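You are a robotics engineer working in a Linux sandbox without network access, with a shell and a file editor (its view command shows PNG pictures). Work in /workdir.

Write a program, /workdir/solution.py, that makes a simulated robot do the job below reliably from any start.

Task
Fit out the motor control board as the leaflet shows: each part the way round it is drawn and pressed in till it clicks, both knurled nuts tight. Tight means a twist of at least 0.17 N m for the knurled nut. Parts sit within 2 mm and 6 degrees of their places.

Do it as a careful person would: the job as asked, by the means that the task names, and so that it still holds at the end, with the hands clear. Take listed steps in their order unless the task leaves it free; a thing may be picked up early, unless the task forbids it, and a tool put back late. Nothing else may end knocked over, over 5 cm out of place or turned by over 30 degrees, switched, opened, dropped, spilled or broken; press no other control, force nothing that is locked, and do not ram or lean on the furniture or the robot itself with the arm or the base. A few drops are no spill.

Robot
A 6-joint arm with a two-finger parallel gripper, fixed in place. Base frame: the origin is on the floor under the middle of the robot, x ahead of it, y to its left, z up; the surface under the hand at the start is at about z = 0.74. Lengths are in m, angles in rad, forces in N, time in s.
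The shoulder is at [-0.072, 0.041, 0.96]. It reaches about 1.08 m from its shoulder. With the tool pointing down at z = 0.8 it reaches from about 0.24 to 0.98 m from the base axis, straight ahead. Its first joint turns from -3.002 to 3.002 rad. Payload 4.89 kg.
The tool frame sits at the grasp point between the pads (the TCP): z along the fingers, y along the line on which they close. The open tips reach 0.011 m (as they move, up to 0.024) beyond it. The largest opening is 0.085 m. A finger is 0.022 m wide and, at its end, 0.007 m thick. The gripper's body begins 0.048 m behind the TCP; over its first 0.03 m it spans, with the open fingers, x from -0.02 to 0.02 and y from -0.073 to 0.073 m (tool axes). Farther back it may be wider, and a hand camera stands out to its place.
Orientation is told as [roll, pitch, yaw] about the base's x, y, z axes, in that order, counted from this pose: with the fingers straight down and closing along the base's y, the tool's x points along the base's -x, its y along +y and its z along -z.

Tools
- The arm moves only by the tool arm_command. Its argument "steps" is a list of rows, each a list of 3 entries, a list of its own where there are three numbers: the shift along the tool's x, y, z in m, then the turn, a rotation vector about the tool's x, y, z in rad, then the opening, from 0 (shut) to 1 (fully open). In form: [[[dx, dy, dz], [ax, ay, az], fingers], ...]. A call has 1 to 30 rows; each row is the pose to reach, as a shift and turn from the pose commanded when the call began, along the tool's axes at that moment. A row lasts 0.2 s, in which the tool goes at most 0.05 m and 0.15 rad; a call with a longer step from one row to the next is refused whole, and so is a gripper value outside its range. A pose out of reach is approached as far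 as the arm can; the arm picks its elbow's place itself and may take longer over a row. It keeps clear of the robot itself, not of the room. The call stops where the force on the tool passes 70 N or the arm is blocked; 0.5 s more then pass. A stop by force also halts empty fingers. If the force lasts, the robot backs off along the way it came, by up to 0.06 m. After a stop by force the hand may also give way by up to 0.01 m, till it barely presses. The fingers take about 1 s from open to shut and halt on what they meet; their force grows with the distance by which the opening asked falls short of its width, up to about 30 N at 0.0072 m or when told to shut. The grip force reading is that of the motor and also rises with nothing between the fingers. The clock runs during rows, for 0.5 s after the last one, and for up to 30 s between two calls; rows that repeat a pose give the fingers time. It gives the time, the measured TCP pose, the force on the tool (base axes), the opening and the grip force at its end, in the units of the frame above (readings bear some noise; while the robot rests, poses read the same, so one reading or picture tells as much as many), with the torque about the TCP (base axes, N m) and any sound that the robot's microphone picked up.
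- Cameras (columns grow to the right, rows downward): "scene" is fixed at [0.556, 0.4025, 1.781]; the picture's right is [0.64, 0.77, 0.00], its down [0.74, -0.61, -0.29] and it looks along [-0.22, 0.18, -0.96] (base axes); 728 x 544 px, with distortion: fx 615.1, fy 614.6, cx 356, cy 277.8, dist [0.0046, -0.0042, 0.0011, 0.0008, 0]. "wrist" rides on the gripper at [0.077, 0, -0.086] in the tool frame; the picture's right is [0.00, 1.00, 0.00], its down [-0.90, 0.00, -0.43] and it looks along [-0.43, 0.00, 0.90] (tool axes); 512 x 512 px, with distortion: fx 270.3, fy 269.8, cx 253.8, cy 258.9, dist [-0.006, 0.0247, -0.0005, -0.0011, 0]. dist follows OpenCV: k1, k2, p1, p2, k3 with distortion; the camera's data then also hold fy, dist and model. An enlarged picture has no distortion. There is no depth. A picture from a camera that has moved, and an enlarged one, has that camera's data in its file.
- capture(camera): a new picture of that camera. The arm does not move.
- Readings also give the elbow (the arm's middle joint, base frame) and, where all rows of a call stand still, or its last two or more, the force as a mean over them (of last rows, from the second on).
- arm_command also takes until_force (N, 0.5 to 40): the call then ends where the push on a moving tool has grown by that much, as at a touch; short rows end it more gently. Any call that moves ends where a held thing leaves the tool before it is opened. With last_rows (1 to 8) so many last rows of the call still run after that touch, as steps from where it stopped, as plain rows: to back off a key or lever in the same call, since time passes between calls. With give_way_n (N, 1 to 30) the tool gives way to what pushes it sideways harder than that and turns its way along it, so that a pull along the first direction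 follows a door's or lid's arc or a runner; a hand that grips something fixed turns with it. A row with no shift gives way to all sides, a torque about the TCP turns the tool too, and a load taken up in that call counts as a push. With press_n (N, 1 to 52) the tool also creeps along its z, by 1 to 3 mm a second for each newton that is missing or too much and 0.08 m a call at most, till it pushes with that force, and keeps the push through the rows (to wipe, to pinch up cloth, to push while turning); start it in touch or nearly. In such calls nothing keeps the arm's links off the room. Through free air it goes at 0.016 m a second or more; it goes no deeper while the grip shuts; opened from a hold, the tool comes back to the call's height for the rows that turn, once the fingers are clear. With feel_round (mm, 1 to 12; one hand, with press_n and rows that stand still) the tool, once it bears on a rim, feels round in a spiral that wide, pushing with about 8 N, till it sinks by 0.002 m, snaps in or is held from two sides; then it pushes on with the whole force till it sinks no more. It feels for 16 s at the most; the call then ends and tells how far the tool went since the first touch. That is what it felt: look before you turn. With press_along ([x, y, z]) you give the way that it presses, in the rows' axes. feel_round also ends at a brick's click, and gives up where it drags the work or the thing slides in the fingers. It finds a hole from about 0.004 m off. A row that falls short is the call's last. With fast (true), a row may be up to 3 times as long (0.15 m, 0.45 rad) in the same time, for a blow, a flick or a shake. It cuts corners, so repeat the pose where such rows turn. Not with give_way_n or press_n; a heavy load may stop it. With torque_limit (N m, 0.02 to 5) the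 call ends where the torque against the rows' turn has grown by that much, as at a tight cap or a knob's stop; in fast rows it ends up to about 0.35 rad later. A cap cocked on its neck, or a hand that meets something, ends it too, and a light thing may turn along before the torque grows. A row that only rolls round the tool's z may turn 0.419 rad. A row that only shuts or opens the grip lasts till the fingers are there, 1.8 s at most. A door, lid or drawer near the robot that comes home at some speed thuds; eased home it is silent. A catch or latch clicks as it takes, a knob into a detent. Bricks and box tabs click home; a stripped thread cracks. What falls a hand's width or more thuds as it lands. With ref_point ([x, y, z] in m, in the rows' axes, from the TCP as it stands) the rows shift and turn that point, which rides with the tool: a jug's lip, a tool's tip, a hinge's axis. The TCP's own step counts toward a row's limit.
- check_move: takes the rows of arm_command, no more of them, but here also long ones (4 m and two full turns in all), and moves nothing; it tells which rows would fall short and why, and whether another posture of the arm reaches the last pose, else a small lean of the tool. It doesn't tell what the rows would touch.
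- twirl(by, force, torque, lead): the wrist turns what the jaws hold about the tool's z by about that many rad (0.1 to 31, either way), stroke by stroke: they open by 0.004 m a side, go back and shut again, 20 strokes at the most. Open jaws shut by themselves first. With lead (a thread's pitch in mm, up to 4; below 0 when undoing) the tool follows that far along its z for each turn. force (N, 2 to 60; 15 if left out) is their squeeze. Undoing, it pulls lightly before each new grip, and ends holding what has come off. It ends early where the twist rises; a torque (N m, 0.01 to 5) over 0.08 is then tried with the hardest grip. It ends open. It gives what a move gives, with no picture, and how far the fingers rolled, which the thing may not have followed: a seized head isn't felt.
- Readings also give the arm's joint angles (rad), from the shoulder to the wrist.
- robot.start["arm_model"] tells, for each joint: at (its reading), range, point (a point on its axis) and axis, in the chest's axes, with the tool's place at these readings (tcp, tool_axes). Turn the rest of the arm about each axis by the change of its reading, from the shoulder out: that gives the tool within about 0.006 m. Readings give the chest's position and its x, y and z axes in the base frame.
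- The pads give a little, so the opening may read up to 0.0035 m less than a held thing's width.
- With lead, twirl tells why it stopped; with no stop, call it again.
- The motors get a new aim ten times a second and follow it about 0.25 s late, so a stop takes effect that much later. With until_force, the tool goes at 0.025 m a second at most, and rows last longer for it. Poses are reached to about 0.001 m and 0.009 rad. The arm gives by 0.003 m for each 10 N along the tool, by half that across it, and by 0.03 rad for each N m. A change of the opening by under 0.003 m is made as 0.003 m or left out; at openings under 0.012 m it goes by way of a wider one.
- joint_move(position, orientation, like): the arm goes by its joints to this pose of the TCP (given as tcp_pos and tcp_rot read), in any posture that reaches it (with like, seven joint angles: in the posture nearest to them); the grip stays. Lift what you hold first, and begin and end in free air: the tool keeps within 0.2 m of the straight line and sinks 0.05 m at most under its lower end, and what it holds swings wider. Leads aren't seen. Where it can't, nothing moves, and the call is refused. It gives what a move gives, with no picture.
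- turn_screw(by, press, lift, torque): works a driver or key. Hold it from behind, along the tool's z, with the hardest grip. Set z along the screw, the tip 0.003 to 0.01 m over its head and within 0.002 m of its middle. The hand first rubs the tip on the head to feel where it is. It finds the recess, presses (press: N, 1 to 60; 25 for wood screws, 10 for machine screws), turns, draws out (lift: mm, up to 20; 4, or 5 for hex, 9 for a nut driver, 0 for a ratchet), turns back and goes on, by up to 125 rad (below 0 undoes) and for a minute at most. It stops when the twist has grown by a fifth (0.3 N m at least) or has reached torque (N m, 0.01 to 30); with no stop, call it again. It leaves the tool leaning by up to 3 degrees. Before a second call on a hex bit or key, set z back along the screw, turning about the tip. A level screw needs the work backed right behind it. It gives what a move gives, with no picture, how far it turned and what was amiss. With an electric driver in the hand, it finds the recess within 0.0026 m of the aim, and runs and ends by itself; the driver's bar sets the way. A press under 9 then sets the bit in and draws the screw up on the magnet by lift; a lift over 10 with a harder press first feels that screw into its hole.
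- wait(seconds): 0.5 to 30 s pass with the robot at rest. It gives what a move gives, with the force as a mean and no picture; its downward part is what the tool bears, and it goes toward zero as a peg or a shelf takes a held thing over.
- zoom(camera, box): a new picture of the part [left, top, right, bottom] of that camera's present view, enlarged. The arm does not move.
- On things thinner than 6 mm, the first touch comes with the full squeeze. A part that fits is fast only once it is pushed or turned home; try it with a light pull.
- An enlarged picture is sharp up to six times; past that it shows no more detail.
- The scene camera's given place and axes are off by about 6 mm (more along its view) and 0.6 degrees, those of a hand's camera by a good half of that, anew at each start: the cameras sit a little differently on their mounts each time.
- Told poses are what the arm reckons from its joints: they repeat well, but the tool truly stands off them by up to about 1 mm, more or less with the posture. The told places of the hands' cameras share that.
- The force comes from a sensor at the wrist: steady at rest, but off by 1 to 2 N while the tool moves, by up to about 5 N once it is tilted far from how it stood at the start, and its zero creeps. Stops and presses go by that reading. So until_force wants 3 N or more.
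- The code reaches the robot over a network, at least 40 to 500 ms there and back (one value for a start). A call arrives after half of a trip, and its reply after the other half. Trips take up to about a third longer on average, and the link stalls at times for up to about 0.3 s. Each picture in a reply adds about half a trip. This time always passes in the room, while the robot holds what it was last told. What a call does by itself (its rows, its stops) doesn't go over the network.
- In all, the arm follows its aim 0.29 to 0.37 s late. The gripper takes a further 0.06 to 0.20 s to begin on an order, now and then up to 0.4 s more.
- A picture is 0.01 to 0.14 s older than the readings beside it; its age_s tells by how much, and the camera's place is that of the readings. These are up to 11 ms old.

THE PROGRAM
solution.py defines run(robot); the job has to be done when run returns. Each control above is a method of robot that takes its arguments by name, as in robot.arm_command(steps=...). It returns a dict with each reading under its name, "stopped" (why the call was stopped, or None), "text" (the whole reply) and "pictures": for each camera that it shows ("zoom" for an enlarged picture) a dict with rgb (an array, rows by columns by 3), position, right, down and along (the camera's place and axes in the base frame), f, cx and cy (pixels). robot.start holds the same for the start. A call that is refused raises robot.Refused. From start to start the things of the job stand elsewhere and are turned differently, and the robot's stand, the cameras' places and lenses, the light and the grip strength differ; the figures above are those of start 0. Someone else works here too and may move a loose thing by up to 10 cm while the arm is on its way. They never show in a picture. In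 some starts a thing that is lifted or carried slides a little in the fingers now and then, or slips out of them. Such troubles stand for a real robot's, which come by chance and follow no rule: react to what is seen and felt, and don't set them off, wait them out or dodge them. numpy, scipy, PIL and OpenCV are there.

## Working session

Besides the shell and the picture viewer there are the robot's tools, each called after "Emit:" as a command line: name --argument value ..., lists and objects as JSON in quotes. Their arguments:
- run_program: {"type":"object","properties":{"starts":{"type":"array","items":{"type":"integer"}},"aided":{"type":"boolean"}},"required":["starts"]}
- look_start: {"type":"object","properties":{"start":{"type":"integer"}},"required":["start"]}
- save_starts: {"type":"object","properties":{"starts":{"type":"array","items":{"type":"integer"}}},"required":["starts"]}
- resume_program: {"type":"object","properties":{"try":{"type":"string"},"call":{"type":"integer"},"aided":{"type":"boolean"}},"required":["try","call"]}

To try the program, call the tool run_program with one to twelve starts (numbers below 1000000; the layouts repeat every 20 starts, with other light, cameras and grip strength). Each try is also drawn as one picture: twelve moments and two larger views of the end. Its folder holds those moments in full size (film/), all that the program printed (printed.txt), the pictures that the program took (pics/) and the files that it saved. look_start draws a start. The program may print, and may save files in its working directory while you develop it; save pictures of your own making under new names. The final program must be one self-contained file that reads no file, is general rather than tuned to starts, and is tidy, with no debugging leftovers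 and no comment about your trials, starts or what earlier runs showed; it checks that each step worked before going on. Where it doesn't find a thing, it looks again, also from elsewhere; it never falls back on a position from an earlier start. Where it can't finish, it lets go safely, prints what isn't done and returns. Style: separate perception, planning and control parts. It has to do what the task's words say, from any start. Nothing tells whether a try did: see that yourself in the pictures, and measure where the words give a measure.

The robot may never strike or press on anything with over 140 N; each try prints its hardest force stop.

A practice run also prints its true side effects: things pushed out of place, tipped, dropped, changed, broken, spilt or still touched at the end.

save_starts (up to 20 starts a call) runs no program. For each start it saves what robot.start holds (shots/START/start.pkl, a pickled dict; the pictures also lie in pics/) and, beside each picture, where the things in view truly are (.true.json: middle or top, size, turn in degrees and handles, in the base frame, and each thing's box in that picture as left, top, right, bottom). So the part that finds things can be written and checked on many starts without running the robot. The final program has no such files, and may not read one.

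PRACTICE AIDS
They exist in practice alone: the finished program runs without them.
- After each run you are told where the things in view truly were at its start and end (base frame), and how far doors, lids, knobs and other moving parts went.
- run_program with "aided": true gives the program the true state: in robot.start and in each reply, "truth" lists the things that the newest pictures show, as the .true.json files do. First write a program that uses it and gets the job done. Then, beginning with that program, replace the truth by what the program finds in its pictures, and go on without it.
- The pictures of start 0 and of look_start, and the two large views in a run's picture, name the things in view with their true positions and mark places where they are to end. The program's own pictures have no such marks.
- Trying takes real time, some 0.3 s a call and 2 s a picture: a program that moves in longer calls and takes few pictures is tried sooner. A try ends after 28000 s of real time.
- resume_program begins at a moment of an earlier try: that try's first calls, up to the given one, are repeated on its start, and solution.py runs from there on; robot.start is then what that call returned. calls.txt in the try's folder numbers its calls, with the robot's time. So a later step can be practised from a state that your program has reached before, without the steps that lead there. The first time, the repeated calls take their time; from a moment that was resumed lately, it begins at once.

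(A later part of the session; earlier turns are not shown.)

```bash
cd /workdir/dev; wc -l $(for f in $(cat base.txt) pb_run dbg xf; do echo $f.py; done); cat pa_job.py pb_run.py
```

```text
    83 p0_head.py
    88 p1_shapes.py
   250 p2_models.py
    74 p3_colour.py
   268 p3_fit.py
    42 p4_cal.py
   129 p4_search.py
    74 p4_held.py
   173 p4_map.py
   277 p5_space.py
   277 p6_grasp.py
   162 p7_arm.py
   173 p8_survey.py
   317 p9_hand.py
   117 pa_job.py
    12 pb_run.py
    32 dbg.py
     9 xf.py
  2557 total


class Job:
    """Works through the leaflet's steps, and sets things right where a move goes wrong."""
    MOVES = 20

    def __init__(self, robot):
        self.world, self.arm = World(), Arm(robot)
        self.eyes = Eyes(robot, self.arm, self.world)
        self.survey = Survey(self.arm, self.eyes, self.world)
        self.hand = Hand(self.arm, self.eyes, self.world)
        self.fitter = Fitter(self.arm, self.eyes, self.world, self.hand)
        self.shunned = []

    def look_round(self):
        self.survey.find_fixtures()
        self.survey.find_parts(PART_KINDS, (0.16, 0.16))
        self.world.spots = self.survey.free_spots()

    def fit_parts(self):
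        first = 0
        for step in STEPS:
            numbers, first = range(first, first + len(step)), first + len(step)
            for number in (*numbers, *numbers):
                self._fill(number)
            if any(number not in self.world.seated for number in numbers):
                return

    def _fill(self, number):
        """Moves a part, time and again, till it is in the place of this number."""
        self.shunned = []
        for _ in range(self.MOVES):
            if number in self.world.seated:
                return
            try:
                self._move(number)
            except Trouble as trouble:
                note('TROUBLE', str(trouble))
                with suppress(Trouble):
                    self._recover()

    def _move(self, number):
        world, (kind, place) = self.world, PLACES[number]
        if self.hand.kind:
            self._recover()
        for thing in [thing for thing in world.loose if thing.doubt and thing.kind is kind]:
            self.survey.look_again(thing)
        if not any(thing.kind is kind for thing in world.loose):
            self.survey.find_parts([kind])
        thing, move = self._choose(kind, place)
        note('====', number, thing.kind.name, 'lean %.0f %.0f' % tuple(np.sign(a[2, 0]) * lean_of(a) / DEG for a in (thing.T @ move.hold, move.goal.T @ move.hold)), 'left', move.goal.turns_left, bool(move.goal.fixture), move.width * 1e3, move.opening * 1e3, move.cost)
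        self.shunned.append(thing.T @ move.hold)
        self.hand.take(thing, move)
        if move.goal.fixture is None:
            self.hand.set_down(move.goal, blind=move.goal.turns_left >= AS_IT_LIES)
        elif move.goal.fixture is world.board:
            world.seated[number] = self.fitter.fit(move.goal)
        else:
            world.add(kind, move.goal.fixture.T @ self.fitter.fit(move.goal))
        self.shunned.pop()

    def _choose(self, kind, place):
        """The best next move: of a part of this kind if there is one, or else of what is in its way."""
        world = self.world
        parts = [thing for thing in world.loose if thing.kind is kind]
        others = [thing for thing in world.loose if thing.kind is not kind]
        on_board = [thing for thing in others if np.all(np.abs(apply(inv(world.board.T), thing.middle)) < BOARD.shape.high)]
        beside = [thing for thing in others if any(np.linalg.norm(thing.middle - part.middle) < 0.08 for part in parts)]
        for things, way in ((parts, MovePlanner.plan), (on_board, MovePlanner.relocate),
                            (parts, MovePlanner.relocate), (beside, MovePlanner.relocate)):
            moves = [(thing, way(MovePlanner(world, thing, place, self.shunned))) for thing in things]
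            moves = [(thing, move) for thing, move in moves if move]
            if moves:
                return min(moves, key=lambda row: row[1].cost)
        for thing in parts:
            thing.doubt = 2 * MM
        raise Trouble(f"there is no way to take the {kind.name}")

    def _recover(self):
        """Gets the hand free and empty, and finds again what may have moved."""
        arm, hand, world = self.arm, self.hand, self.world
        kind, point = hand.kind, arm.tool[:3, 3]
        if kind and not hand.holding():
            hand.forget()
        self._rise()
        if world.board.doubt:
            self.survey.find_fixtures_again()
        if hand.kind:
            goal = MovePlanner(world, Thing(kind, hand.part), np.eye(4)).put_away(inv(hand.held), hand.width)
            if goal is None:
                raise Trouble("there is no free spot")
            hand.set_down(goal, blind=True)
        elif kind:
            arm.set_gap(FULL_GAP)
            self.survey.find_near(point, kind)

    def _rise(self):
        """Lifts the hand clear of the board's tallest parts."""
        arm = self.arm
        lack = self.world.table + (POST_TOP + 12) * MM - arm.boxes().at(arm.tool).lowest()
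        if lack > 0:
            arm.shift(lack * EZ, 5 * MM, until_force=20)

    def withdraw(self):
        """Puts down whatever is still in the hand, and takes the hand away from the work."""
        arm = self.arm
        for _ in range(3):
            if self.hand.kind:
                with suppress(Trouble):
                    self._recover()
        with suppress(Trouble):
            self._rise()
            inward = unit((SHOULDER_POINT - arm.tool[:3, 3]) * [1, 1, 0])
            arm.travel(Space(self.world), shifted(arm.tool, 0.08 * (inward + EZ)))

    def undone(self):
        return [kind.name for number, (kind, _) in enumerate(PLACES) if number not in self.world.seated]


def run(robot):
    job = Job(robot)
    try:
        job.look_round()
        job.fit_parts()
    except Trouble as trouble:
        print(f"Stopped, since {trouble}.")
    job.withdraw()
    undone = job.undone()
    print(f"Not fitted: {', '.join(undone)}." if undone else "All parts are home and both nuts are tight.")
```

```bash
cd /workdir/dev; cat p9_hand.py
```

```text
class Hand:
    """Takes a part, watches how it sits in the jaws, and lets it go. held is its pose in the tool's frame."""

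    def __init__(self, arm, eyes, world):
        self.arm, self.eyes, self.world = arm, eyes, world
        self.kind, self.held, self.width = None, None, 0.0

    @property
    def part(self):
        return self.arm.tool @ self.held

    def take(self, thing, move):
        arm, planned = self.arm, thing.T
        arm.opening = move.opening
        arm.travel(Space(self.world), shifted(planned @ move.hold, move.back * STAND_OFF))
        if abs(arm.gap - move.opening) > 1 * MM:
            arm.rest()
        try:
            for short in (10 * MM, 0):
                self._sight(thing, planned, short > 0, move.goal.turns_left < AS_IT_LIES)
                self._approach(thing, move, short)
            arm.set_gap(0)
            note('gripped', arm.gap * 1e3, move.width * 1e3, str(arm.force))
            least = 0.5 * move.width if move.goal.turns_left >= AS_IT_LIES else move.width - 3.5 * MM
            if not least < arm.gap < move.width + 2.5 * MM:
                thing.doubt = 5 * MM
                raise Trouble("the jaws did not close on the part")
        except Trouble:
            arm.set_gap(move.opening)
            arm.glide(shifted(planned @ move.hold, move.back * STAND_OFF), 8 * MM)
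            raise
        off = apply(inv(thing.T @ move.hold), arm.measured()[:3, 3]) * [1, 0, 1]
        self.world.loose.remove(thing)
        self.kind, self.width = thing.kind, arm.gap
        self._hold(inv(move.hold @ pose(p=off)))
        arm.follow([shifted(arm.tool, up * EZ) for up in (*np.arange(2, 13, 2) * MM, 20 * MM, 30 * MM, LIFT, LIFT)])
        if not self.holding():
            raise Trouble("the part slipped from the fingers")
        if move.goal.turns_left < AS_IT_LIES:
            self.watch(leeway=0.6 * MM)

    def _sight(self, thing, planned, from_afar, way_round_matters):
        """Makes sure that a part lies as the move was planned for, and corrects its pose.

        From near by, the fingers may shade the part too much for that.
        """
        kind = thing.kind
        view = self.eyes.view(self.eyes.shoot(thing.middle, kind.shape.radius + 12 * MM), self.world.known(thing))
        fit, turned = fit_lying(kind, thing.T, view)
        seen = fit.edges > 0.66 and fit.colour > 0.6
        if (turned and way_round_matters) if seen else (from_afar and fit.shown > 0.03):
            thing.doubt = 5 * MM
            raise Trouble("the part does not lie as it did")
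        if not seen:
            return
        thing.T = pose(thing.T[:3, :3], fit.T[:3, 3]) if kind is NUT and thing.T[2, 2] > 0.995 else fit.T
        if np.linalg.norm(thing.middle - apply(planned, kind.shape.middle)) > 3 * MM or angle_between(thing.T, planned) > 7 * DEG:
            thing.doubt = 2 * MM
            raise Trouble("the part has shifted")

    def _approach(self, thing, move, short):
        """Feels the way to just short of the hold, or to it; round a thin part the tips go right down to the ground."""
        arm, target = self.arm, thing.T @ move.hold
        ground = apply(thing.T, thing.kind.shape.corners)[:, 2].min()
        grazing = not short and abs(finger_boxes(move.width).at(target).lowest() - ground) < 1.3 * MM
        if grazing:
            target = shifted(target, 0.5 * MM * EZ)
        touched = arm.feel(shifted(target, move.back * short), 4)
        if touched and distance_between(arm.tool, target) > 2 * MM:
            thing.doubt = 2 * MM
            raise Trouble("the fingers met something")
        if grazing and not touched:
            touched = arm.feel(shifted(target, -4.5 * MM * EZ), 3)
            note('graze', touched, (arm.tool - target)[:3, 3])

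    def _hold(self, held):
        self.held = held
        self.arm.load = Boxes.of(self.kind.shape.boxes).at(held)

    def holding(self):
        return self.kind is not None and self.arm.gap > max(0.3 * self.width, 0.3 * MM)

    def watch(self, radius=0.0, leeway=0.2 * MM):
        """Takes a picture of the held part, corrects its pose in the jaws, and returns the shot."""
        kind = self.kind
        if not self.holding():
            raise Trouble("the part slipped from the fingers")
        shot = self.eyes.shoot(apply(self.part, kind.shape.middle * [1, 1, 0.5]), max(radius, kind.shape.radius + 15 * MM))
        fit = fit_in_jaws(kind, self.part, self.eyes.view(shot, self.world.known()), shot.tool, shot.gap, leeway)
        held = inv(shot.tool) @ fit.T
        note('watch', apply(held, kind.shape.middle) - apply(self.held, kind.shape.middle), str(rotvec(held[:3, :3] @ self.held[:3, :3].T) / DEG))
        if fit.edges < 0.6:
            raise Trouble("the part does not sit in the jaws as it should")
        self._hold(held)
        return shot

    def carry(self, T):
        self.arm.travel(Space(self.world), T @ inv(self.held))

    def forget(self):
        self.kind, self.arm.load = None, Boxes.of([])

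    def let_go(self, spare, way=EZ):
        """Opens the jaws and draws the hand back; returns the pose in which the part was left."""
        arm, part = self.arm, self.arm.measured() @ self.held
        arm.set_gap(opened(self.width, spare))
        self.forget()
        arm.follow([shifted(arm.tool, way * s) for s in np.array([3, 7, 12, 20, 30, 42, 42]) * MM])
        return part

    def set_down(self, goal, blind=False):
        """Lowers the part onto the table till it touches, and leaves it there."""
        arm, kind = self.arm, self.kind
        self.carry(shifted(goal.T, LIFT * EZ))
        if not blind:
            self.watch()
        above = shifted(goal.T, 10 * MM * EZ) @ inv(self.held)
        touched = arm.feel(above, 5)
        free = arm.rest()
        touched = touched or arm.feel(shifted(above, (-30 if blind else -13) * MM * EZ), 3)
        early = (self.part - goal.T)[2, 3]
        note('down', touched, early * 1e3, str(arm.force - free))
        if early > 6 * MM and not blind:
            self.world.spots = [spot for spot in self.world.spots if np.linalg.norm((spot - goal.T[:3, 3])[:2]) > 0.03]
            arm.shift(LIFT * EZ)
            raise Trouble("the spot is not free")
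        arm.rest()
        arm.unload(free)
        self.let_go(8 * MM, unit(EZ - 0.5 * arm.tool[:3, 2]))
        thing = self.world.add(kind, goal.T)
        thing.doubt = 5 * MM * (blind or abs(early) > 2 * MM)


class Fitter:
    """Puts the held part into its place on the board, or into a holder."""
    SEARCH = np.array([0, 1.3, -1.3, 2.4, -2.4]) * MM
    HARDEST_IN_GRIP, HARDEST, LIGHTLY = 30, 45, 7
    TIGHTENING = (0.24, 0.21, 0.19)

    def __init__(self, arm, eyes, world, hand):
        self.arm, self.eyes, self.world, self.hand = arm, eyes, world, hand
        self.kind, self.fixture, self.place, self.level = None, None, None, 0.0

    @property
    def seat(self):
        return self.fixture.T @ self.place

    @property
    def entry(self):
        """How high the part stands over its seat when it begins to go in."""
        return (POST_TOP * MM - self.place[2, 3] if self.kind in (BRIDGE, NUT) else 0.0) - self.kind.shape.low[2]

    def fit(self, goal):
        """Returns the part's pose in the fixture's frame once it is home."""
        self.kind, self.fixture, self.place = self.hand.kind, goal.fixture, inv(goal.fixture.T) @ goal.T
        on_board = self.fixture is self.world.board
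        self.level = self.world.table + (0 if on_board else HOLDER_TOP) * MM
        self.hand.carry(shifted(self.seat, HOVER * EZ))
        if self.kind is NUT:
            self._screw_on()
        elif self.kind is BRIDGE or not on_board:
            self._stand_in()
        else:
            self._plug_in()
        return self.place

    def _height(self):
        return (self.arm.measured() @ self.hand.held - self.seat)[2, 3]

    def _locate(self, shot):
        """Brings the fixture's pose up to date from a shot; tells whether it was seen."""
        known = self.world.known(self.fixture, *map(self.world.fixtures.get, MATS))
        held = [(self.kind.shape, self.hand.part)] if self.hand.kind else []
        fit = fit_fixture_closely(self.fixture, self.eyes.view(shot, known + held), self.level)
        note('fixture', fit, (fit.T @ self.place - self.seat)[:3, 3])
        if fit.edges > 0.55:
            self.fixture.T = fit.T
        return fit.edges > 0.55

    def _aim(self):
        """The part's pose in its seat; where the hand has no room for that, tipped a little as a socket allows."""
        hand = self.hand
        axis, tip = self.arm.tool[:3, 1], apply(self.seat, self.kind.shape.low[2] * EZ)
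        for degrees in (0, 2, -2, 4, -4, 6, -6):
            T = pose(p=tip) @ pose(rot(axis * degrees * DEG)) @ pose(p=-tip) @ self.seat
            if Space(self.world).room(T @ inv(hand.held), hand_boxes(hand.width), strain=30)[0] > -0.5 * MM:
                return T
        raise Trouble("the part sits too far askew in the jaws")

    def _line_up(self, aside):
        """Brings the part to just above its seat, by what the camera shows of both."""
        arm, hand = self.arm, self.hand
        for tries in range(4):
            if not self._locate(hand.watch(55 * MM)) and not tries and not aside:
                self.world.board.doubt = 1 * MM
                raise Trouble(f"the {self.fixture.kind.name} does not lie as it did")
            if self.kind is NUT:
                self.place = pose(rot(EZ * yaw_of(inv(self.fixture.T) @ hand.part)), self.place[:3, 3])
            sight = unit((self.seat[:3, 3] - apply(arm.tool, MOUNT[:3, 3])) * [1, 1, 0])
            above = shifted(self._aim(), (self.entry + 3 * MM) * EZ + aside * sight)
            off = distance_between(above, hand.part) + 0.05 * angle_between(above, hand.part)
            if off > 8 * MM:
                arm.glide(shifted(above, 7 * MM * EZ) @ inv(hand.held), 10 * MM, 0)
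            if arm.glide(above @ inv(hand.held), 3 * MM, settle=2, until_force=6) or off < 1.5 * MM:
                return

    def _push(self, most, height, deepest):
        """Pushes down harder and harder, yielding sideways; tells whether there was a click.

        It gives up where the part bears on a rim, sinks deeper than its seat, or takes the most force.
        """
        arm = self.arm
        free, heard = arm.rest(), len(arm.sounds)
        arm.feel(shifted(arm.tool, (deepest - height()) * EZ), 3)
        arm.rest()
        first = height()
        for _ in range(40):
            push = arm.force - free
            note('  press', height() * 1e3, str(push), arm.sounds[-1])
            on_rim = first > self.entry - 1 * MM and push[2] > 18 and first - height() < 0.6 * MM and self.hand.kind
            if "snap" in "".join(arm.sounds[heard:]) or on_rim or push[2] > most or height() < deepest + 0.5 * MM:
                break
            arm.shift(push * [0.35, 0.35, 0] * arm.GIVE - 1.3 * MM * EZ, settle=2)
        arm.unload(free)
        return "snap" in "".join(arm.sounds[heard:])

    def _gauge(self, highest):
        """How high the camera shows the part, at its higher end, over its seat; None if it is not seen there."""
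        shot = self.eyes.shoot(apply(self.seat, self.kind.shape.middle), max(45 * MM, self.kind.shape.radius + 15 * MM))
        if self.fixture is self.world.board:
            self._locate(shot)
        fit = fit_over_seat(self.kind, self.seat, self.eyes.view(shot, self.world.known()), (0, highest / 2, highest))
        return fit and (fit.T - self.seat)[2, 3] + max(abs(fit.T[2, 0]) - 2 * DEG, 0) * self.kind.shape.high[0]

    def _back_out(self):
        self.arm.shift((self.entry + 4 * MM - min(self._height(), 0)) * EZ, 3 * MM, settle=1)

    def _leave(self, height):
        """Gives up on a part that has been let go over its seat, so that it is looked for and taken anew."""
        self.world.add(self.kind, shifted(self.seat, (height or 0) * EZ)).doubt = 2 * MM
        raise Trouble(f"the {self.kind.name} is not home")

    def _plug_in(self):
        for aside in self.SEARCH:
            self._line_up(aside)
            clicked = self._push(self.HARDEST_IN_GRIP, self._height, -2.5 * MM)
            height = 0.0 if clicked else self._gauge(self.entry) if self._height() < self.entry - 1.5 * MM else None
            if height is not None and height < self.entry - 1.5 * MM:
                break
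            self._back_out()
        else:
            raise Trouble("the socket was not found")
        self.hand.let_go(5 * MM)
        height = self._gauge(self.entry)
        for _ in range(2):
            if height is not None and (height > 1.7 * MM or not clicked):
                with suppress(Trouble):
                    clicked = self._press_from_above(height) or clicked
                height = self._gauge(self.entry)
        if not clicked or (height or 0) > 1.9 * MM:
            self._leave(height)

    def _press_from_above(self, height):
        """Presses the part home with the shut finger tips."""
        arm, corners = self.arm, self.kind.shape.corners
        top = corners[corners[:, 2] > corners[:, 2].max() - 0.5 * MM]
        point = (top.min(0) + top.max(0)) / 2 * [1, 0.5, 1] + finger_tip(0) * EZ
        tools = np.array([self.seat @ pose(rot(EZ * a * DEG) @ DOWN, point) for a in (90, 270, 0, 180, 45, 135, 225, 315)])
        space, hand = Space(self.world), hand_boxes(0)
        room = np.minimum(*(space.room([shifted(tool, up * EZ) for tool in tools], hand, 4 * MM) for up in (0, 25 * MM)))
        tool = tools[room.argmax()]
        space.boxes += Thing(self.kind, shifted(self.seat, height * EZ)).boxes()
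        arm.travel(space, shifted(tool, 35 * MM * EZ))
        arm.set_gap(0)
        arm.glide(shifted(tool, (height + 4 * MM) * EZ), 6 * MM, settle=0)
        clicked = self._push(self.HARDEST, lambda: (arm.measured() - tool)[2, 3], -2 * MM)
        arm.shift(40 * MM * EZ, 10 * MM)
        arm.set_gap(40 * MM)
        return clicked

    def _stand_in(self):
        for aside in self.SEARCH * (0.6 if self.kind is BRIDGE else 1):
            self._line_up(aside)
            self._push(self.LIGHTLY, self._height, -1.5 * MM)
            if self._height() < 2.2 * MM:
                break
            self._back_out()
        else:
            raise Trouble("the part does not go in")
        self.hand.let_go(5 * MM)
        height = self._gauge(self.entry)
        if height is None or height > 1.8 * MM:
            self._leave(height)

    def _screw_on(self):
        arm = self.arm
        for aside in self.SEARCH * 0.6:
            self._line_up(aside)
            self._push(3, self._height, 0)
            if self._height() < self.entry - 3 * MM:
                break
            self._back_out()
        else:
            raise Trouble("the nut does not go onto its post")
        tight = False
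        for torque in (self.TIGHTENING[0],) * 5 + self.TIGHTENING[1:]:
            text = arm.twirl(by=25, force=15, torque=torque, lead=1.0)
            note('twirl', self._height() * 1e3, text[text.find('fingers rolled'):].replace('\n', ' / ')[:300])
            tight = "rose to the torque" in text
            if tight:
                break
        self.hand.let_go(12 * MM)
        height = self._gauge(6 * MM)
        if not tight or height is None or height > 1.5 * MM:
            self._leave(height)
```

```bash
cd /workdir/dev; cat p0_head.py p7_arm.py p8_survey.py dbg.py xf.py
```

```text
"""Fit out the motor control board as its leaflet shows.

The file has five parts: geometry helpers, shape models, perception, planning and control.
Lengths are in metres, except in the model tables, which are in millimetres.
"""
import itertools
from contextlib import suppress
from dataclasses import dataclass, field
from functools import cache, cached_property

import cv2
import numpy as np
from scipy import ndimage
from scipy.optimize import least_squares
from scipy.spatial.transform import Rotation

MM = 1e-3
DEG = np.pi / 180
EX, EY, EZ = np.eye(3)
DOWN = np.diag([-1.0, 1.0, -1.0])
TABLE_HEIGHT = 0.74


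# ======================================================================================
# Geometry helpers. A pose is a 4 x 4 matrix.
# ======================================================================================

def unit(v):
    v = np.asarray(v, float)
    return v / np.maximum(np.linalg.norm(v, axis=-1, keepdims=True), 1e-12)


def rot(vector):
    return cv2.Rodrigues(np.asarray(vector, float).reshape(3, 1))[0]


def rotvec(R):
    return Rotation.from_matrix(R).as_rotvec()


def pose(R=None, p=(0, 0, 0)):
    T = np.eye(4)
    if R is not None:
        T[:3, :3] = R
    T[:3, 3] = p
    return T


def inv(T):
    return pose(T[:3, :3].T, -T[:3, :3].T @ T[:3, 3])


def apply(T, points):
    return np.asarray(points) @ T[:3, :3].T + T[:3, 3]


def shifted(T, by):
    return pose(T[:3, :3], T[:3, 3] + by)


def flat_pose(p, yaw):
    return pose(rot(EZ * yaw), p)


def yaw_of(T):
    return np.arctan2(T[1, 0], T[0, 0])


def angle_between(A, B):
    return np.arccos(np.clip((np.sum(A[:3, :3] * B[:3, :3]) - 1) / 2, -1, 1))


def distance_between(A, B):
    return np.linalg.norm(A[:3, 3] - B[:3, 3])


def turn_onto(a, b):
    """The smallest rotation that takes direction a onto direction b."""
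    axis = np.cross(a, b)
    if np.linalg.norm(axis) < 1e-9:
        axis = np.cross(a, EX if abs(a[0]) < 0.9 else EY)
    return rot(unit(axis) * np.arccos(np.clip(unit(a) @ unit(b), -1, 1)))



# ======================================================================================
# Control: the arm, the cameras and the order of the work.
# ======================================================================================

class Trouble(Exception):
    """A step did not go as it should; the caller tries it another way."""


class Arm:
    """Moves the tool along lists of poses. tool is where it would stand if nothing pushed on it."""
    GIVE = 0.4 * MM

    def __init__(self, robot):
        self.robot, self.reading = robot, robot.start
        self.tool, self.opening = self.measured(), FULL_GAP
        self.load = Boxes.of([])
        self.sounds = []

    def measured(self):
        return pose(Rotation.from_euler("xyz", self.reading["tcp_rot"]).as_matrix() @ DOWN, self.reading["tcp_pos"])

    @property
    def gap(self):
        return self.reading["finger_gap"]

    @property
    def force(self):
        return np.array(self.reading.get("mean force", self.reading["contact_force"]))

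    def boxes(self):
        return hand_boxes(max(self.gap, self.opening)) + self.load

    def _keep(self, reading):
        self.reading = reading
        self.sounds.append(str(reading.get("heard", "")))
        return reading["stopped"] or ("a pose is out of reach" if "out of reach" in reading["text"] else None)

    def follow(self, poses, **options):
        """Runs through the poses; returns why the robot stopped early, or None."""
        for first in range(0, len(poses), 30):
            part = poses[first:first + 30]
            local = inv(self.tool) @ np.array(part)
            steps = [[T[:3, 3].tolist(), rotvec(T[:3, :3]).tolist(), self.opening / FULL_GAP] for T in local]
            try:
                stopped = self._keep(self.robot.arm_command(steps=steps, **options))
            except self.robot.Refused as refusal:
                raise Trouble(f"the robot refused a move: {refusal}") from refusal
            self.tool = self.measured() if stopped else part[-1]
            if stopped and "left the tool" in stopped:
                raise Trouble("the part slipped from the fingers")
            if stopped:
                return stopped
        return None

    def glide(self, target, step=0.02, settle=1, **options):
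        return self.follow(line(self.tool, target, step) + [target] * settle, **options)

    def shift(self, by, step=0.02, settle=0, **options):
        return self.glide(shifted(self.tool, by), step, settle, **options)

    def feel(self, target, force=4.0):
        """Goes slowly to a pose, more slowly at the end; tells whether something is in the way."""
        for again in range(4):
            start, way = self.tool, (target - self.tool)[:3, 3]
            near = shifted(target, -unit(way) * min(6 * MM, np.linalg.norm(way)))
            if not self.follow(line(start, near, (1 if again else 4) * MM, 0.03) + line(near, target, 1 * MM), until_force=force):
                return False
            if again and distance_between(start, self.tool) < 0.8 * MM:
                break
        return True

    def rest(self):
        """Stands still for a moment; returns the force on the tool."""
        self.follow([self.tool] * 3)
        return self.force

    def unload(self, free):
        """Backs off till the force on the tool is about what it was in free air."""
        for _ in range(4):
            push = self.force - free
            if np.linalg.norm(push) < 1.5:
                break
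            self.shift(push * [0.4, 0.4, 0.9] * self.GIVE, settle=2)

    def set_gap(self, opening):
        self.opening = min(opening, FULL_GAP)
        self.rest()

    def twirl(self, **options):
        self._keep(self.robot.twirl(**options))
        self.tool, self.opening = self.measured(), self.gap
        return self.reading["text"]

    def travel(self, space, target):
        """Goes to a pose on a way that is clear."""
        way = plan_way(space, self.tool, target, self.boxes())
        if way is None:
            raise Trouble("no clear way")
        stopped = self.follow(way + [target])
        if stopped or distance_between(self.measured(), target) > 4 * MM or angle_between(self.measured(), target) > 0.03:
            self.tool = self.measured()
            raise Trouble(stopped or "the arm fell short")


@dataclass
class Shot:
    rgb: np.ndarray
    tool: np.ndarray
    lens: tuple
    gap: float


def camera_pose(picture):
    U, _, V = np.linalg.svd(np.c_[picture["right"], picture["down"], picture["along"]])
    return pose(U @ V, picture["position"])


class Eyes:
    """Takes pictures, and brings the hand camera to where it sees a point."""

    def __init__(self, robot, arm, world):
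        self.robot, self.arm, self.world = robot, arm, world
        self.mount, self.gains = MOUNT, None
        picture = robot.start["pictures"]["wrist"]
        self.lens, self.width = (picture["f"], picture["cx"], picture["cy"]), len(picture["rgb"])

    def scene(self):
        picture = self.robot.capture(camera="scene")["pictures"]["scene"]
        rgb = picture["rgb"]
        return View(rgb * balance([rgb]), camera_pose(picture), picture["f"], picture["cx"], picture["cy"])

    def shoot(self, point, radius):
        """An enlarged picture of what lies within a radius of a point."""
        view = View(np.zeros((1, 1, 3)), self.arm.tool @ self.mount, *self.lens)
        half = int(np.clip(radius * view.f / view.to_camera(point)[2], self.width / 12 + 1, self.width / 2))
        middle = np.clip(np.round(view.project(point)), half, self.width - half).astype(int)
        box = np.r_[middle - half, middle + half].tolist()
        picture = self.robot.zoom(camera="wrist", box=box)["pictures"]["zoom"]
        self.arm.tool = camera_pose(picture) @ inv(MOUNT)
        return Shot(picture["rgb"], self.arm.tool, (picture["f"], picture["cx"], picture["cy"]), self.arm.gap)

    def view(self, shot, known=(), mount=None):
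        gap = round(shot.gap, 3)
        return View(shot.rgb * self.gains, shot.tool @ (self.mount if mount is None else mount), *shot.lens,
                    [(hand_shape(gap), shot.tool), (pads_shape(gap), shot.tool)], known)

    def look(self, point, radius, distance, count=1, lean=33, headroom=0.035, taken=()):
        """Shots of a point from up to so many sides."""
        space, shots = Space(self.world, headroom=headroom), []
        eyes = [apply(shot.tool, self.mount[:3, 3]) for shot in taken]
        frame = max(0.12, 0.75 - 1.3 * radius / distance)
        for _ in range(count + 2):
            tool = plan_look(space, self.mount, self.arm.tool, point, distance, eyes, (lean,), frame, self.arm.boxes())
            if tool is None or len(shots) == count:
                break
            eyes.append(apply(tool, self.mount[:3, 3]))
            with suppress(Trouble):
                self.arm.travel(space, tool)
                shots.append(self.shoot(point, radius))
        return shots


class Survey:
    """Finds the fixtures and the loose parts, and keeps the world up to date."""
    ABOVE_ALL = 0.29

    def __init__(self, arm, eyes, world):
        self.arm, self.eyes, self.world = arm, eyes, world
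        self.shots, self.map = [], None

    def find_fixtures(self):
        world = self.world
        self._glimpse()
        for margin in (0.15, 0.17, 0.25):
            self._fly_over(margin)
            self.eyes.gains = balance([shot.rgb for shot in self.shots])
            self._place_fixtures(BOARD, *MATS, LEAFLET)
            if len(world.fixtures) == 4 and not self._unseen(0.1).any():
                break
        if BOARD not in world.fixtures or LEAFLET not in world.fixtures:
            raise Trouble("the board and its leaflet were not found")
        self._calibrate()
        self._place_fixtures(*MATS, LEAFLET)

    def find_fixtures_again(self):
        self.world.board.doubt, self.shots = 0.0, []
        self._fly_over(0.17)
        self._place_fixtures(BOARD, *MATS)

    def _glimpse(self):
        """Finds board and mats roughly with the scene camera, swinging the arm aside if it hides them."""
        start = self.arm.tool
        for swing in (-35, 35, -70, 70, None):
            view = self.eyes.scene()
            self.map = TableMap([view], view.on_plane(view.centre, self.world.table), 0.75, self.world.table)
            self._fit_fixtures(BOARD, *MATS)
            if BOARD in self.world.fixtures:
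                return
            if swing is None:
                raise Trouble("the board was not found")
            with suppress(Trouble):
                aside = pose(p=SHOULDER_POINT) @ pose(rot(EZ * swing * DEG)) @ pose(p=-SHOULDER_POINT) @ start
                self.arm.travel(Space(self.world, headroom=self.ABOVE_ALL), aside)

    def _fit_fixtures(self, *kinds):
        world = self.world
        for kind in kinds:
            self.map.expect(world.known(*[world.fixtures.get(other) for other in kinds[kinds.index(kind):]]))
            allowed = self.map.distance(world.board.T[:3, 3]) < 0.28 if kind is LEAFLET else True
            fit = self.map.find_fixture(kind, allowed)
            if fit:
                world.fixtures[kind] = Thing(kind, fit.T, 8 * MM if kind is LEAFLET else 0.0)
        self.map.expect(world.known())

    def _place_fixtures(self, *kinds):
        world = self.world
        self.map = TableMap([self.eyes.view(shot) for shot in self.shots], world.board.T[:3, 3], 0.72, world.table)
        self._fit_fixtures(*kinds)
        world.clutter = self.map.boxes(self.map.clutter() & ~self.map.near(self._work_things(), 0.02), 0.07)

    def _work_things(self):
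        return [thing for kind, thing in self.world.fixtures.items() if kind is not LEAFLET]

    def _unseen(self, margin):
        """The cells round the work that no shot has shown from above."""
        cells = self.map.near(self._work_things(), margin) & (self.map.distance(SHOULDER_POINT) < 1.08)
        for shot in self.shots:
            view = View(shot.rgb, shot.tool @ self.eyes.mount, *shot.lens)
            cells &= ~view.shows(self.map.points, 12) | (self.map.distance(view.eye) > 0.33)
        return cells

    def _fly_over(self, margin):
        """Takes shots from high up till the table round the work is covered."""
        centres = self.map.near(self._work_things(), margin - 0.09)
        headroom = 0.1 if LEAFLET in self.world.fixtures else self.ABOVE_ALL
        for _ in range(24):
            gain = ndimage.uniform_filter(self._unseen(margin) * 1.0, int(0.32 / self.map.PITCH), mode="constant")
            gain *= centres * (1 - 0.6 * self.map.distance(self.arm.tool[:3, 3]).clip(0, 1))
            if gain.max() < 0.008:
                return
            point = self.map.points[self.map.peaks(gain, 0, 1)[0]]
            centres &= self.map.distance(point) > 0.06
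            self.shots += self.eyes.look(point, 0.21, 0.42, lean=5, headroom=headroom)

    def _calibrate(self):
        eyes, arm, world = self.eyes, self.arm, self.world
        boards = eyes.look(apply(world.board.T, 0.02 * EZ), 0.115, 0.25, 4, lean=25)
        if len(boards) < 2:
            raise Trouble("the board cannot be looked at closely")
        arm.set_gap(0.05)
        arm.rest()
        pads = [eyes.shoot(apply(arm.tool, [0, s * (arm.gap / 2 + 3 * MM), finger_tip(arm.gap) - 18 * MM]), 28 * MM)
                for s in (-1, 1)]
        eyes.mount, world.board.T = calibrate(MOUNT, world.board.T, [eyes.view(shot) for shot in boards],
                                              [eyes.view(shot) for shot in pads], arm.gap)
        world.table = world.board.T[2, 3]
        arm.set_gap(FULL_GAP)

    def find_parts(self, kinds, margins=(0.16, 0.16, 0.3)):
        """Looks for the missing parts of these kinds, each time afresh and farther out."""
        for margin in margins:
            if not set(kinds) & set(self.world.missing()):
                return
            if not self.shots:
                self._fly_over(margin)
                self._place_fixtures()
            self.shots = []
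            self._follow_hints(self.map, kinds, self.map.near(self._work_things(), margin) & ~self.map.clutter())

    def look_again(self, thing):
        """Finds anew a part that may not lie as it was thought to."""
        self.world.loose.remove(thing)
        if not self.inspect(thing.middle, [thing.kind], [thing.T]):
            self.find_near(thing.middle, thing.kind)

    def find_near(self, point, kind):
        """Looks for a part that was last at this point, from near by at first."""
        world = self.world
        for reach, distance, lean in ((0.06, 0.24, 5), (0.14, 0.32, 5), (0.14, 0.32, 22)):
            if kind not in world.missing():
                return
            reach += kind.shape.radius
            shots = self.eyes.look(np.r_[point[:2], world.table + 0.01], reach, distance, 1 if reach < 0.1 else 2, lean)
            if shots:
                table = TableMap([self.eyes.view(shot) for shot in shots], point, reach + 0.1, world.table)
                self._follow_hints(table, [kind], table.distance(point) < reach)
        self.find_parts([kind], (0.16, 0.3))

    def _follow_hints(self, table, kinds, allowed):
        """Inspects the places where a map shows the colours of missing parts."""
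        world = self.world
        table.expect(world.known())
        allowed = allowed & table.table_top()
        for kind in sorted(kinds, key=lambda kind: -kind.shape.area):
            misses = 0
            while kind in world.missing() and misses < 3:
                point = table.hint(kind, allowed)
                if point is None:
                    break
                thing = self.inspect(point, [other for other in world.missing() if (other is BRIDGE) == (kind is BRIDGE)])
                if thing is None:
                    misses += 1
                    allowed &= table.distance(point) > 0.8 * kind.shape.radius
                elif np.linalg.norm(thing.middle - point) < 10 * MM:
                    allowed &= table.distance(point) > 10 * MM
                table.expect(world.known())

    def inspect(self, point, kinds, hunches=()):
        """Looks closely at a point; the part that lies there is added to the world and returned."""
        world, shots = self.world, []
        radius = max(kind.shape.radius for kind in kinds) + 16 * MM
        for count in (3, 2):
            shots = self.eyes.look(point, radius, 0.19 if radius < 0.05 else 0.24, count, taken=shots) + shots[:1]
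            views = [self.eyes.view(shot, world.known()) for shot in shots]
            if sum(strange_area(view, point) for view in views) <= 60 * MM ** 2 * len(views):
                note("nothing at", point)
                return None
            found = identify(kinds, views, point, world.table, hunches)
            note("inspect", point, len(shots), found and (found[0].name, found[1]))
            if found:
                return world.add(found[0], found[1].T)
        return None

    def free_spots(self):
        """Points on bare table in easy reach where a part can be turned over, the handiest first."""
        table, world = self.map, self.world
        table.expect(world.known())
        bare = table.table_top() & ~table.clutter() & (table.strange() < 0.5) & ~table.near(world.fixtures.values(), 0)
        room = ndimage.distance_transform_edt(bare) * table.PITCH
        merit = 3 * np.minimum(room, 0.09) - 0.3 * table.distance(world.board.T[:3, 3])
        merit -= np.maximum(np.abs(table.distance(SHOULDER_POINT) - 0.56) - 0.08, 0)
        cells = table.peaks(np.where(room > 0.035, merit, -np.inf), 0.055, 10)
        return [np.r_[table.points[cell][:2], world.table] for cell in cells if room[cell] > 0.035]


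import pickle, time
np.set_printoptions(precision=1, suppress=True, linewidth=200)
DBG = dict(shots=[], arm=None)
def fmt(a):
    if isinstance(a, Fit): return 'fit(s%.2f c%.2f e%.2f sh%.2f %s tilt %.0f)' % (a.score, a.colour, a.edges, a.shown, a.T[:3, 3] * 1e3, np.arccos(np.clip(a.T[2, 2], -1, 1)) / DEG)
    if isinstance(a, np.ndarray): return str(a * 1e3)
    if isinstance(a, tuple): return ' '.join(fmt(x) for x in a)
    if isinstance(a, float): return '%.2f' % a
    return str(a)
def note(*a):
    print('[p%d c%d t%.0f]' % (len(DBG['shots']), DBG.get('calls', 0), DBG['arm'].reading['clock'] if DBG['arm'] else 0), fmt(a), flush=True, file=DBG.get('notes'))
_shoot = Eyes.shoot
def shoot(self, point, radius):
    s = _shoot(self, point, radius); DBG['shots'].append(dict(tool=s.tool, lens=s.lens, gap=s.gap, point=point, radius=radius, world=dump_world(self.world))); return s
Eyes.shoot = shoot
ALLK = {k.name: k for k in [*PART_KINDS, BOARD, *MATS, LEAFLET]}
def dump_world(w):
    return dict(table=w.table, fixtures=[(t.kind.name, t.T.copy(), t.doubt) for t in w.fixtures.values()], loose=[(t.kind.name, t.T.copy(), t.doubt) for t in w.loose], seated=dict(w.seated), clutter=(w.clutter.centre, w.clutter.axes, w.clutter.half))
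def load_world(w, d):
    w.table = d['table']; w.fixtures = {ALLK[n]: Thing(ALLK[n], T, x) for n, T, x in d['fixtures']}; w.loose = [Thing(ALLK[n], T, x) for n, T, x in d['loose']]; w.seated = dict(d['seated']); w.clutter = Boxes(*d['clutter'])
class Counted:
    def __init__(s, robot): s.r = robot; s.start = robot.start; s.Refused = robot.Refused; s.log = open('texts.txt', 'w'); DBG['notes'] = open('notes.txt', 'w'); DBG['shots'] = []; DBG['calls'] = 0
    def __getattr__(s, name):
        def call(**k):
            r = getattr(s.r, name)(**k); DBG['calls'] = DBG.get('calls', 0) + 1
            if name not in ('zoom', 'capture'): s.log.write('%d %s %s rows %d | %s\n' % (DBG['calls'], name, {a: b for a, b in k.items() if a != 'steps'}, len(k.get('steps', ())), r['text'].replace('\n', ' / '))); s.log.flush()
            return r
        return call
def save_state(eyes, world):
    pickle.dump(dict(shots=DBG['shots'], mount=eyes.mount, gains=eyes.gains, world=dump_world(world), lens=eyes.lens, spots=getattr(world, 'spots', None)), open('state.pkl', 'wb'))

_run=run; _init=Job.__init__
def _i(self,robot): _init(self,robot); DBG['arm']=self.arm; DBG['job']=self
Job.__init__=_i
def run(robot):
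    t0=time.time()
    try: _run(Counted(robot))
    finally:
        job=DBG['job']; save_state(job.eyes,job.world); print('pics',len(DBG['shots']),'real',int(time.time()-t0),'cpu',int(time.process_time()))
```

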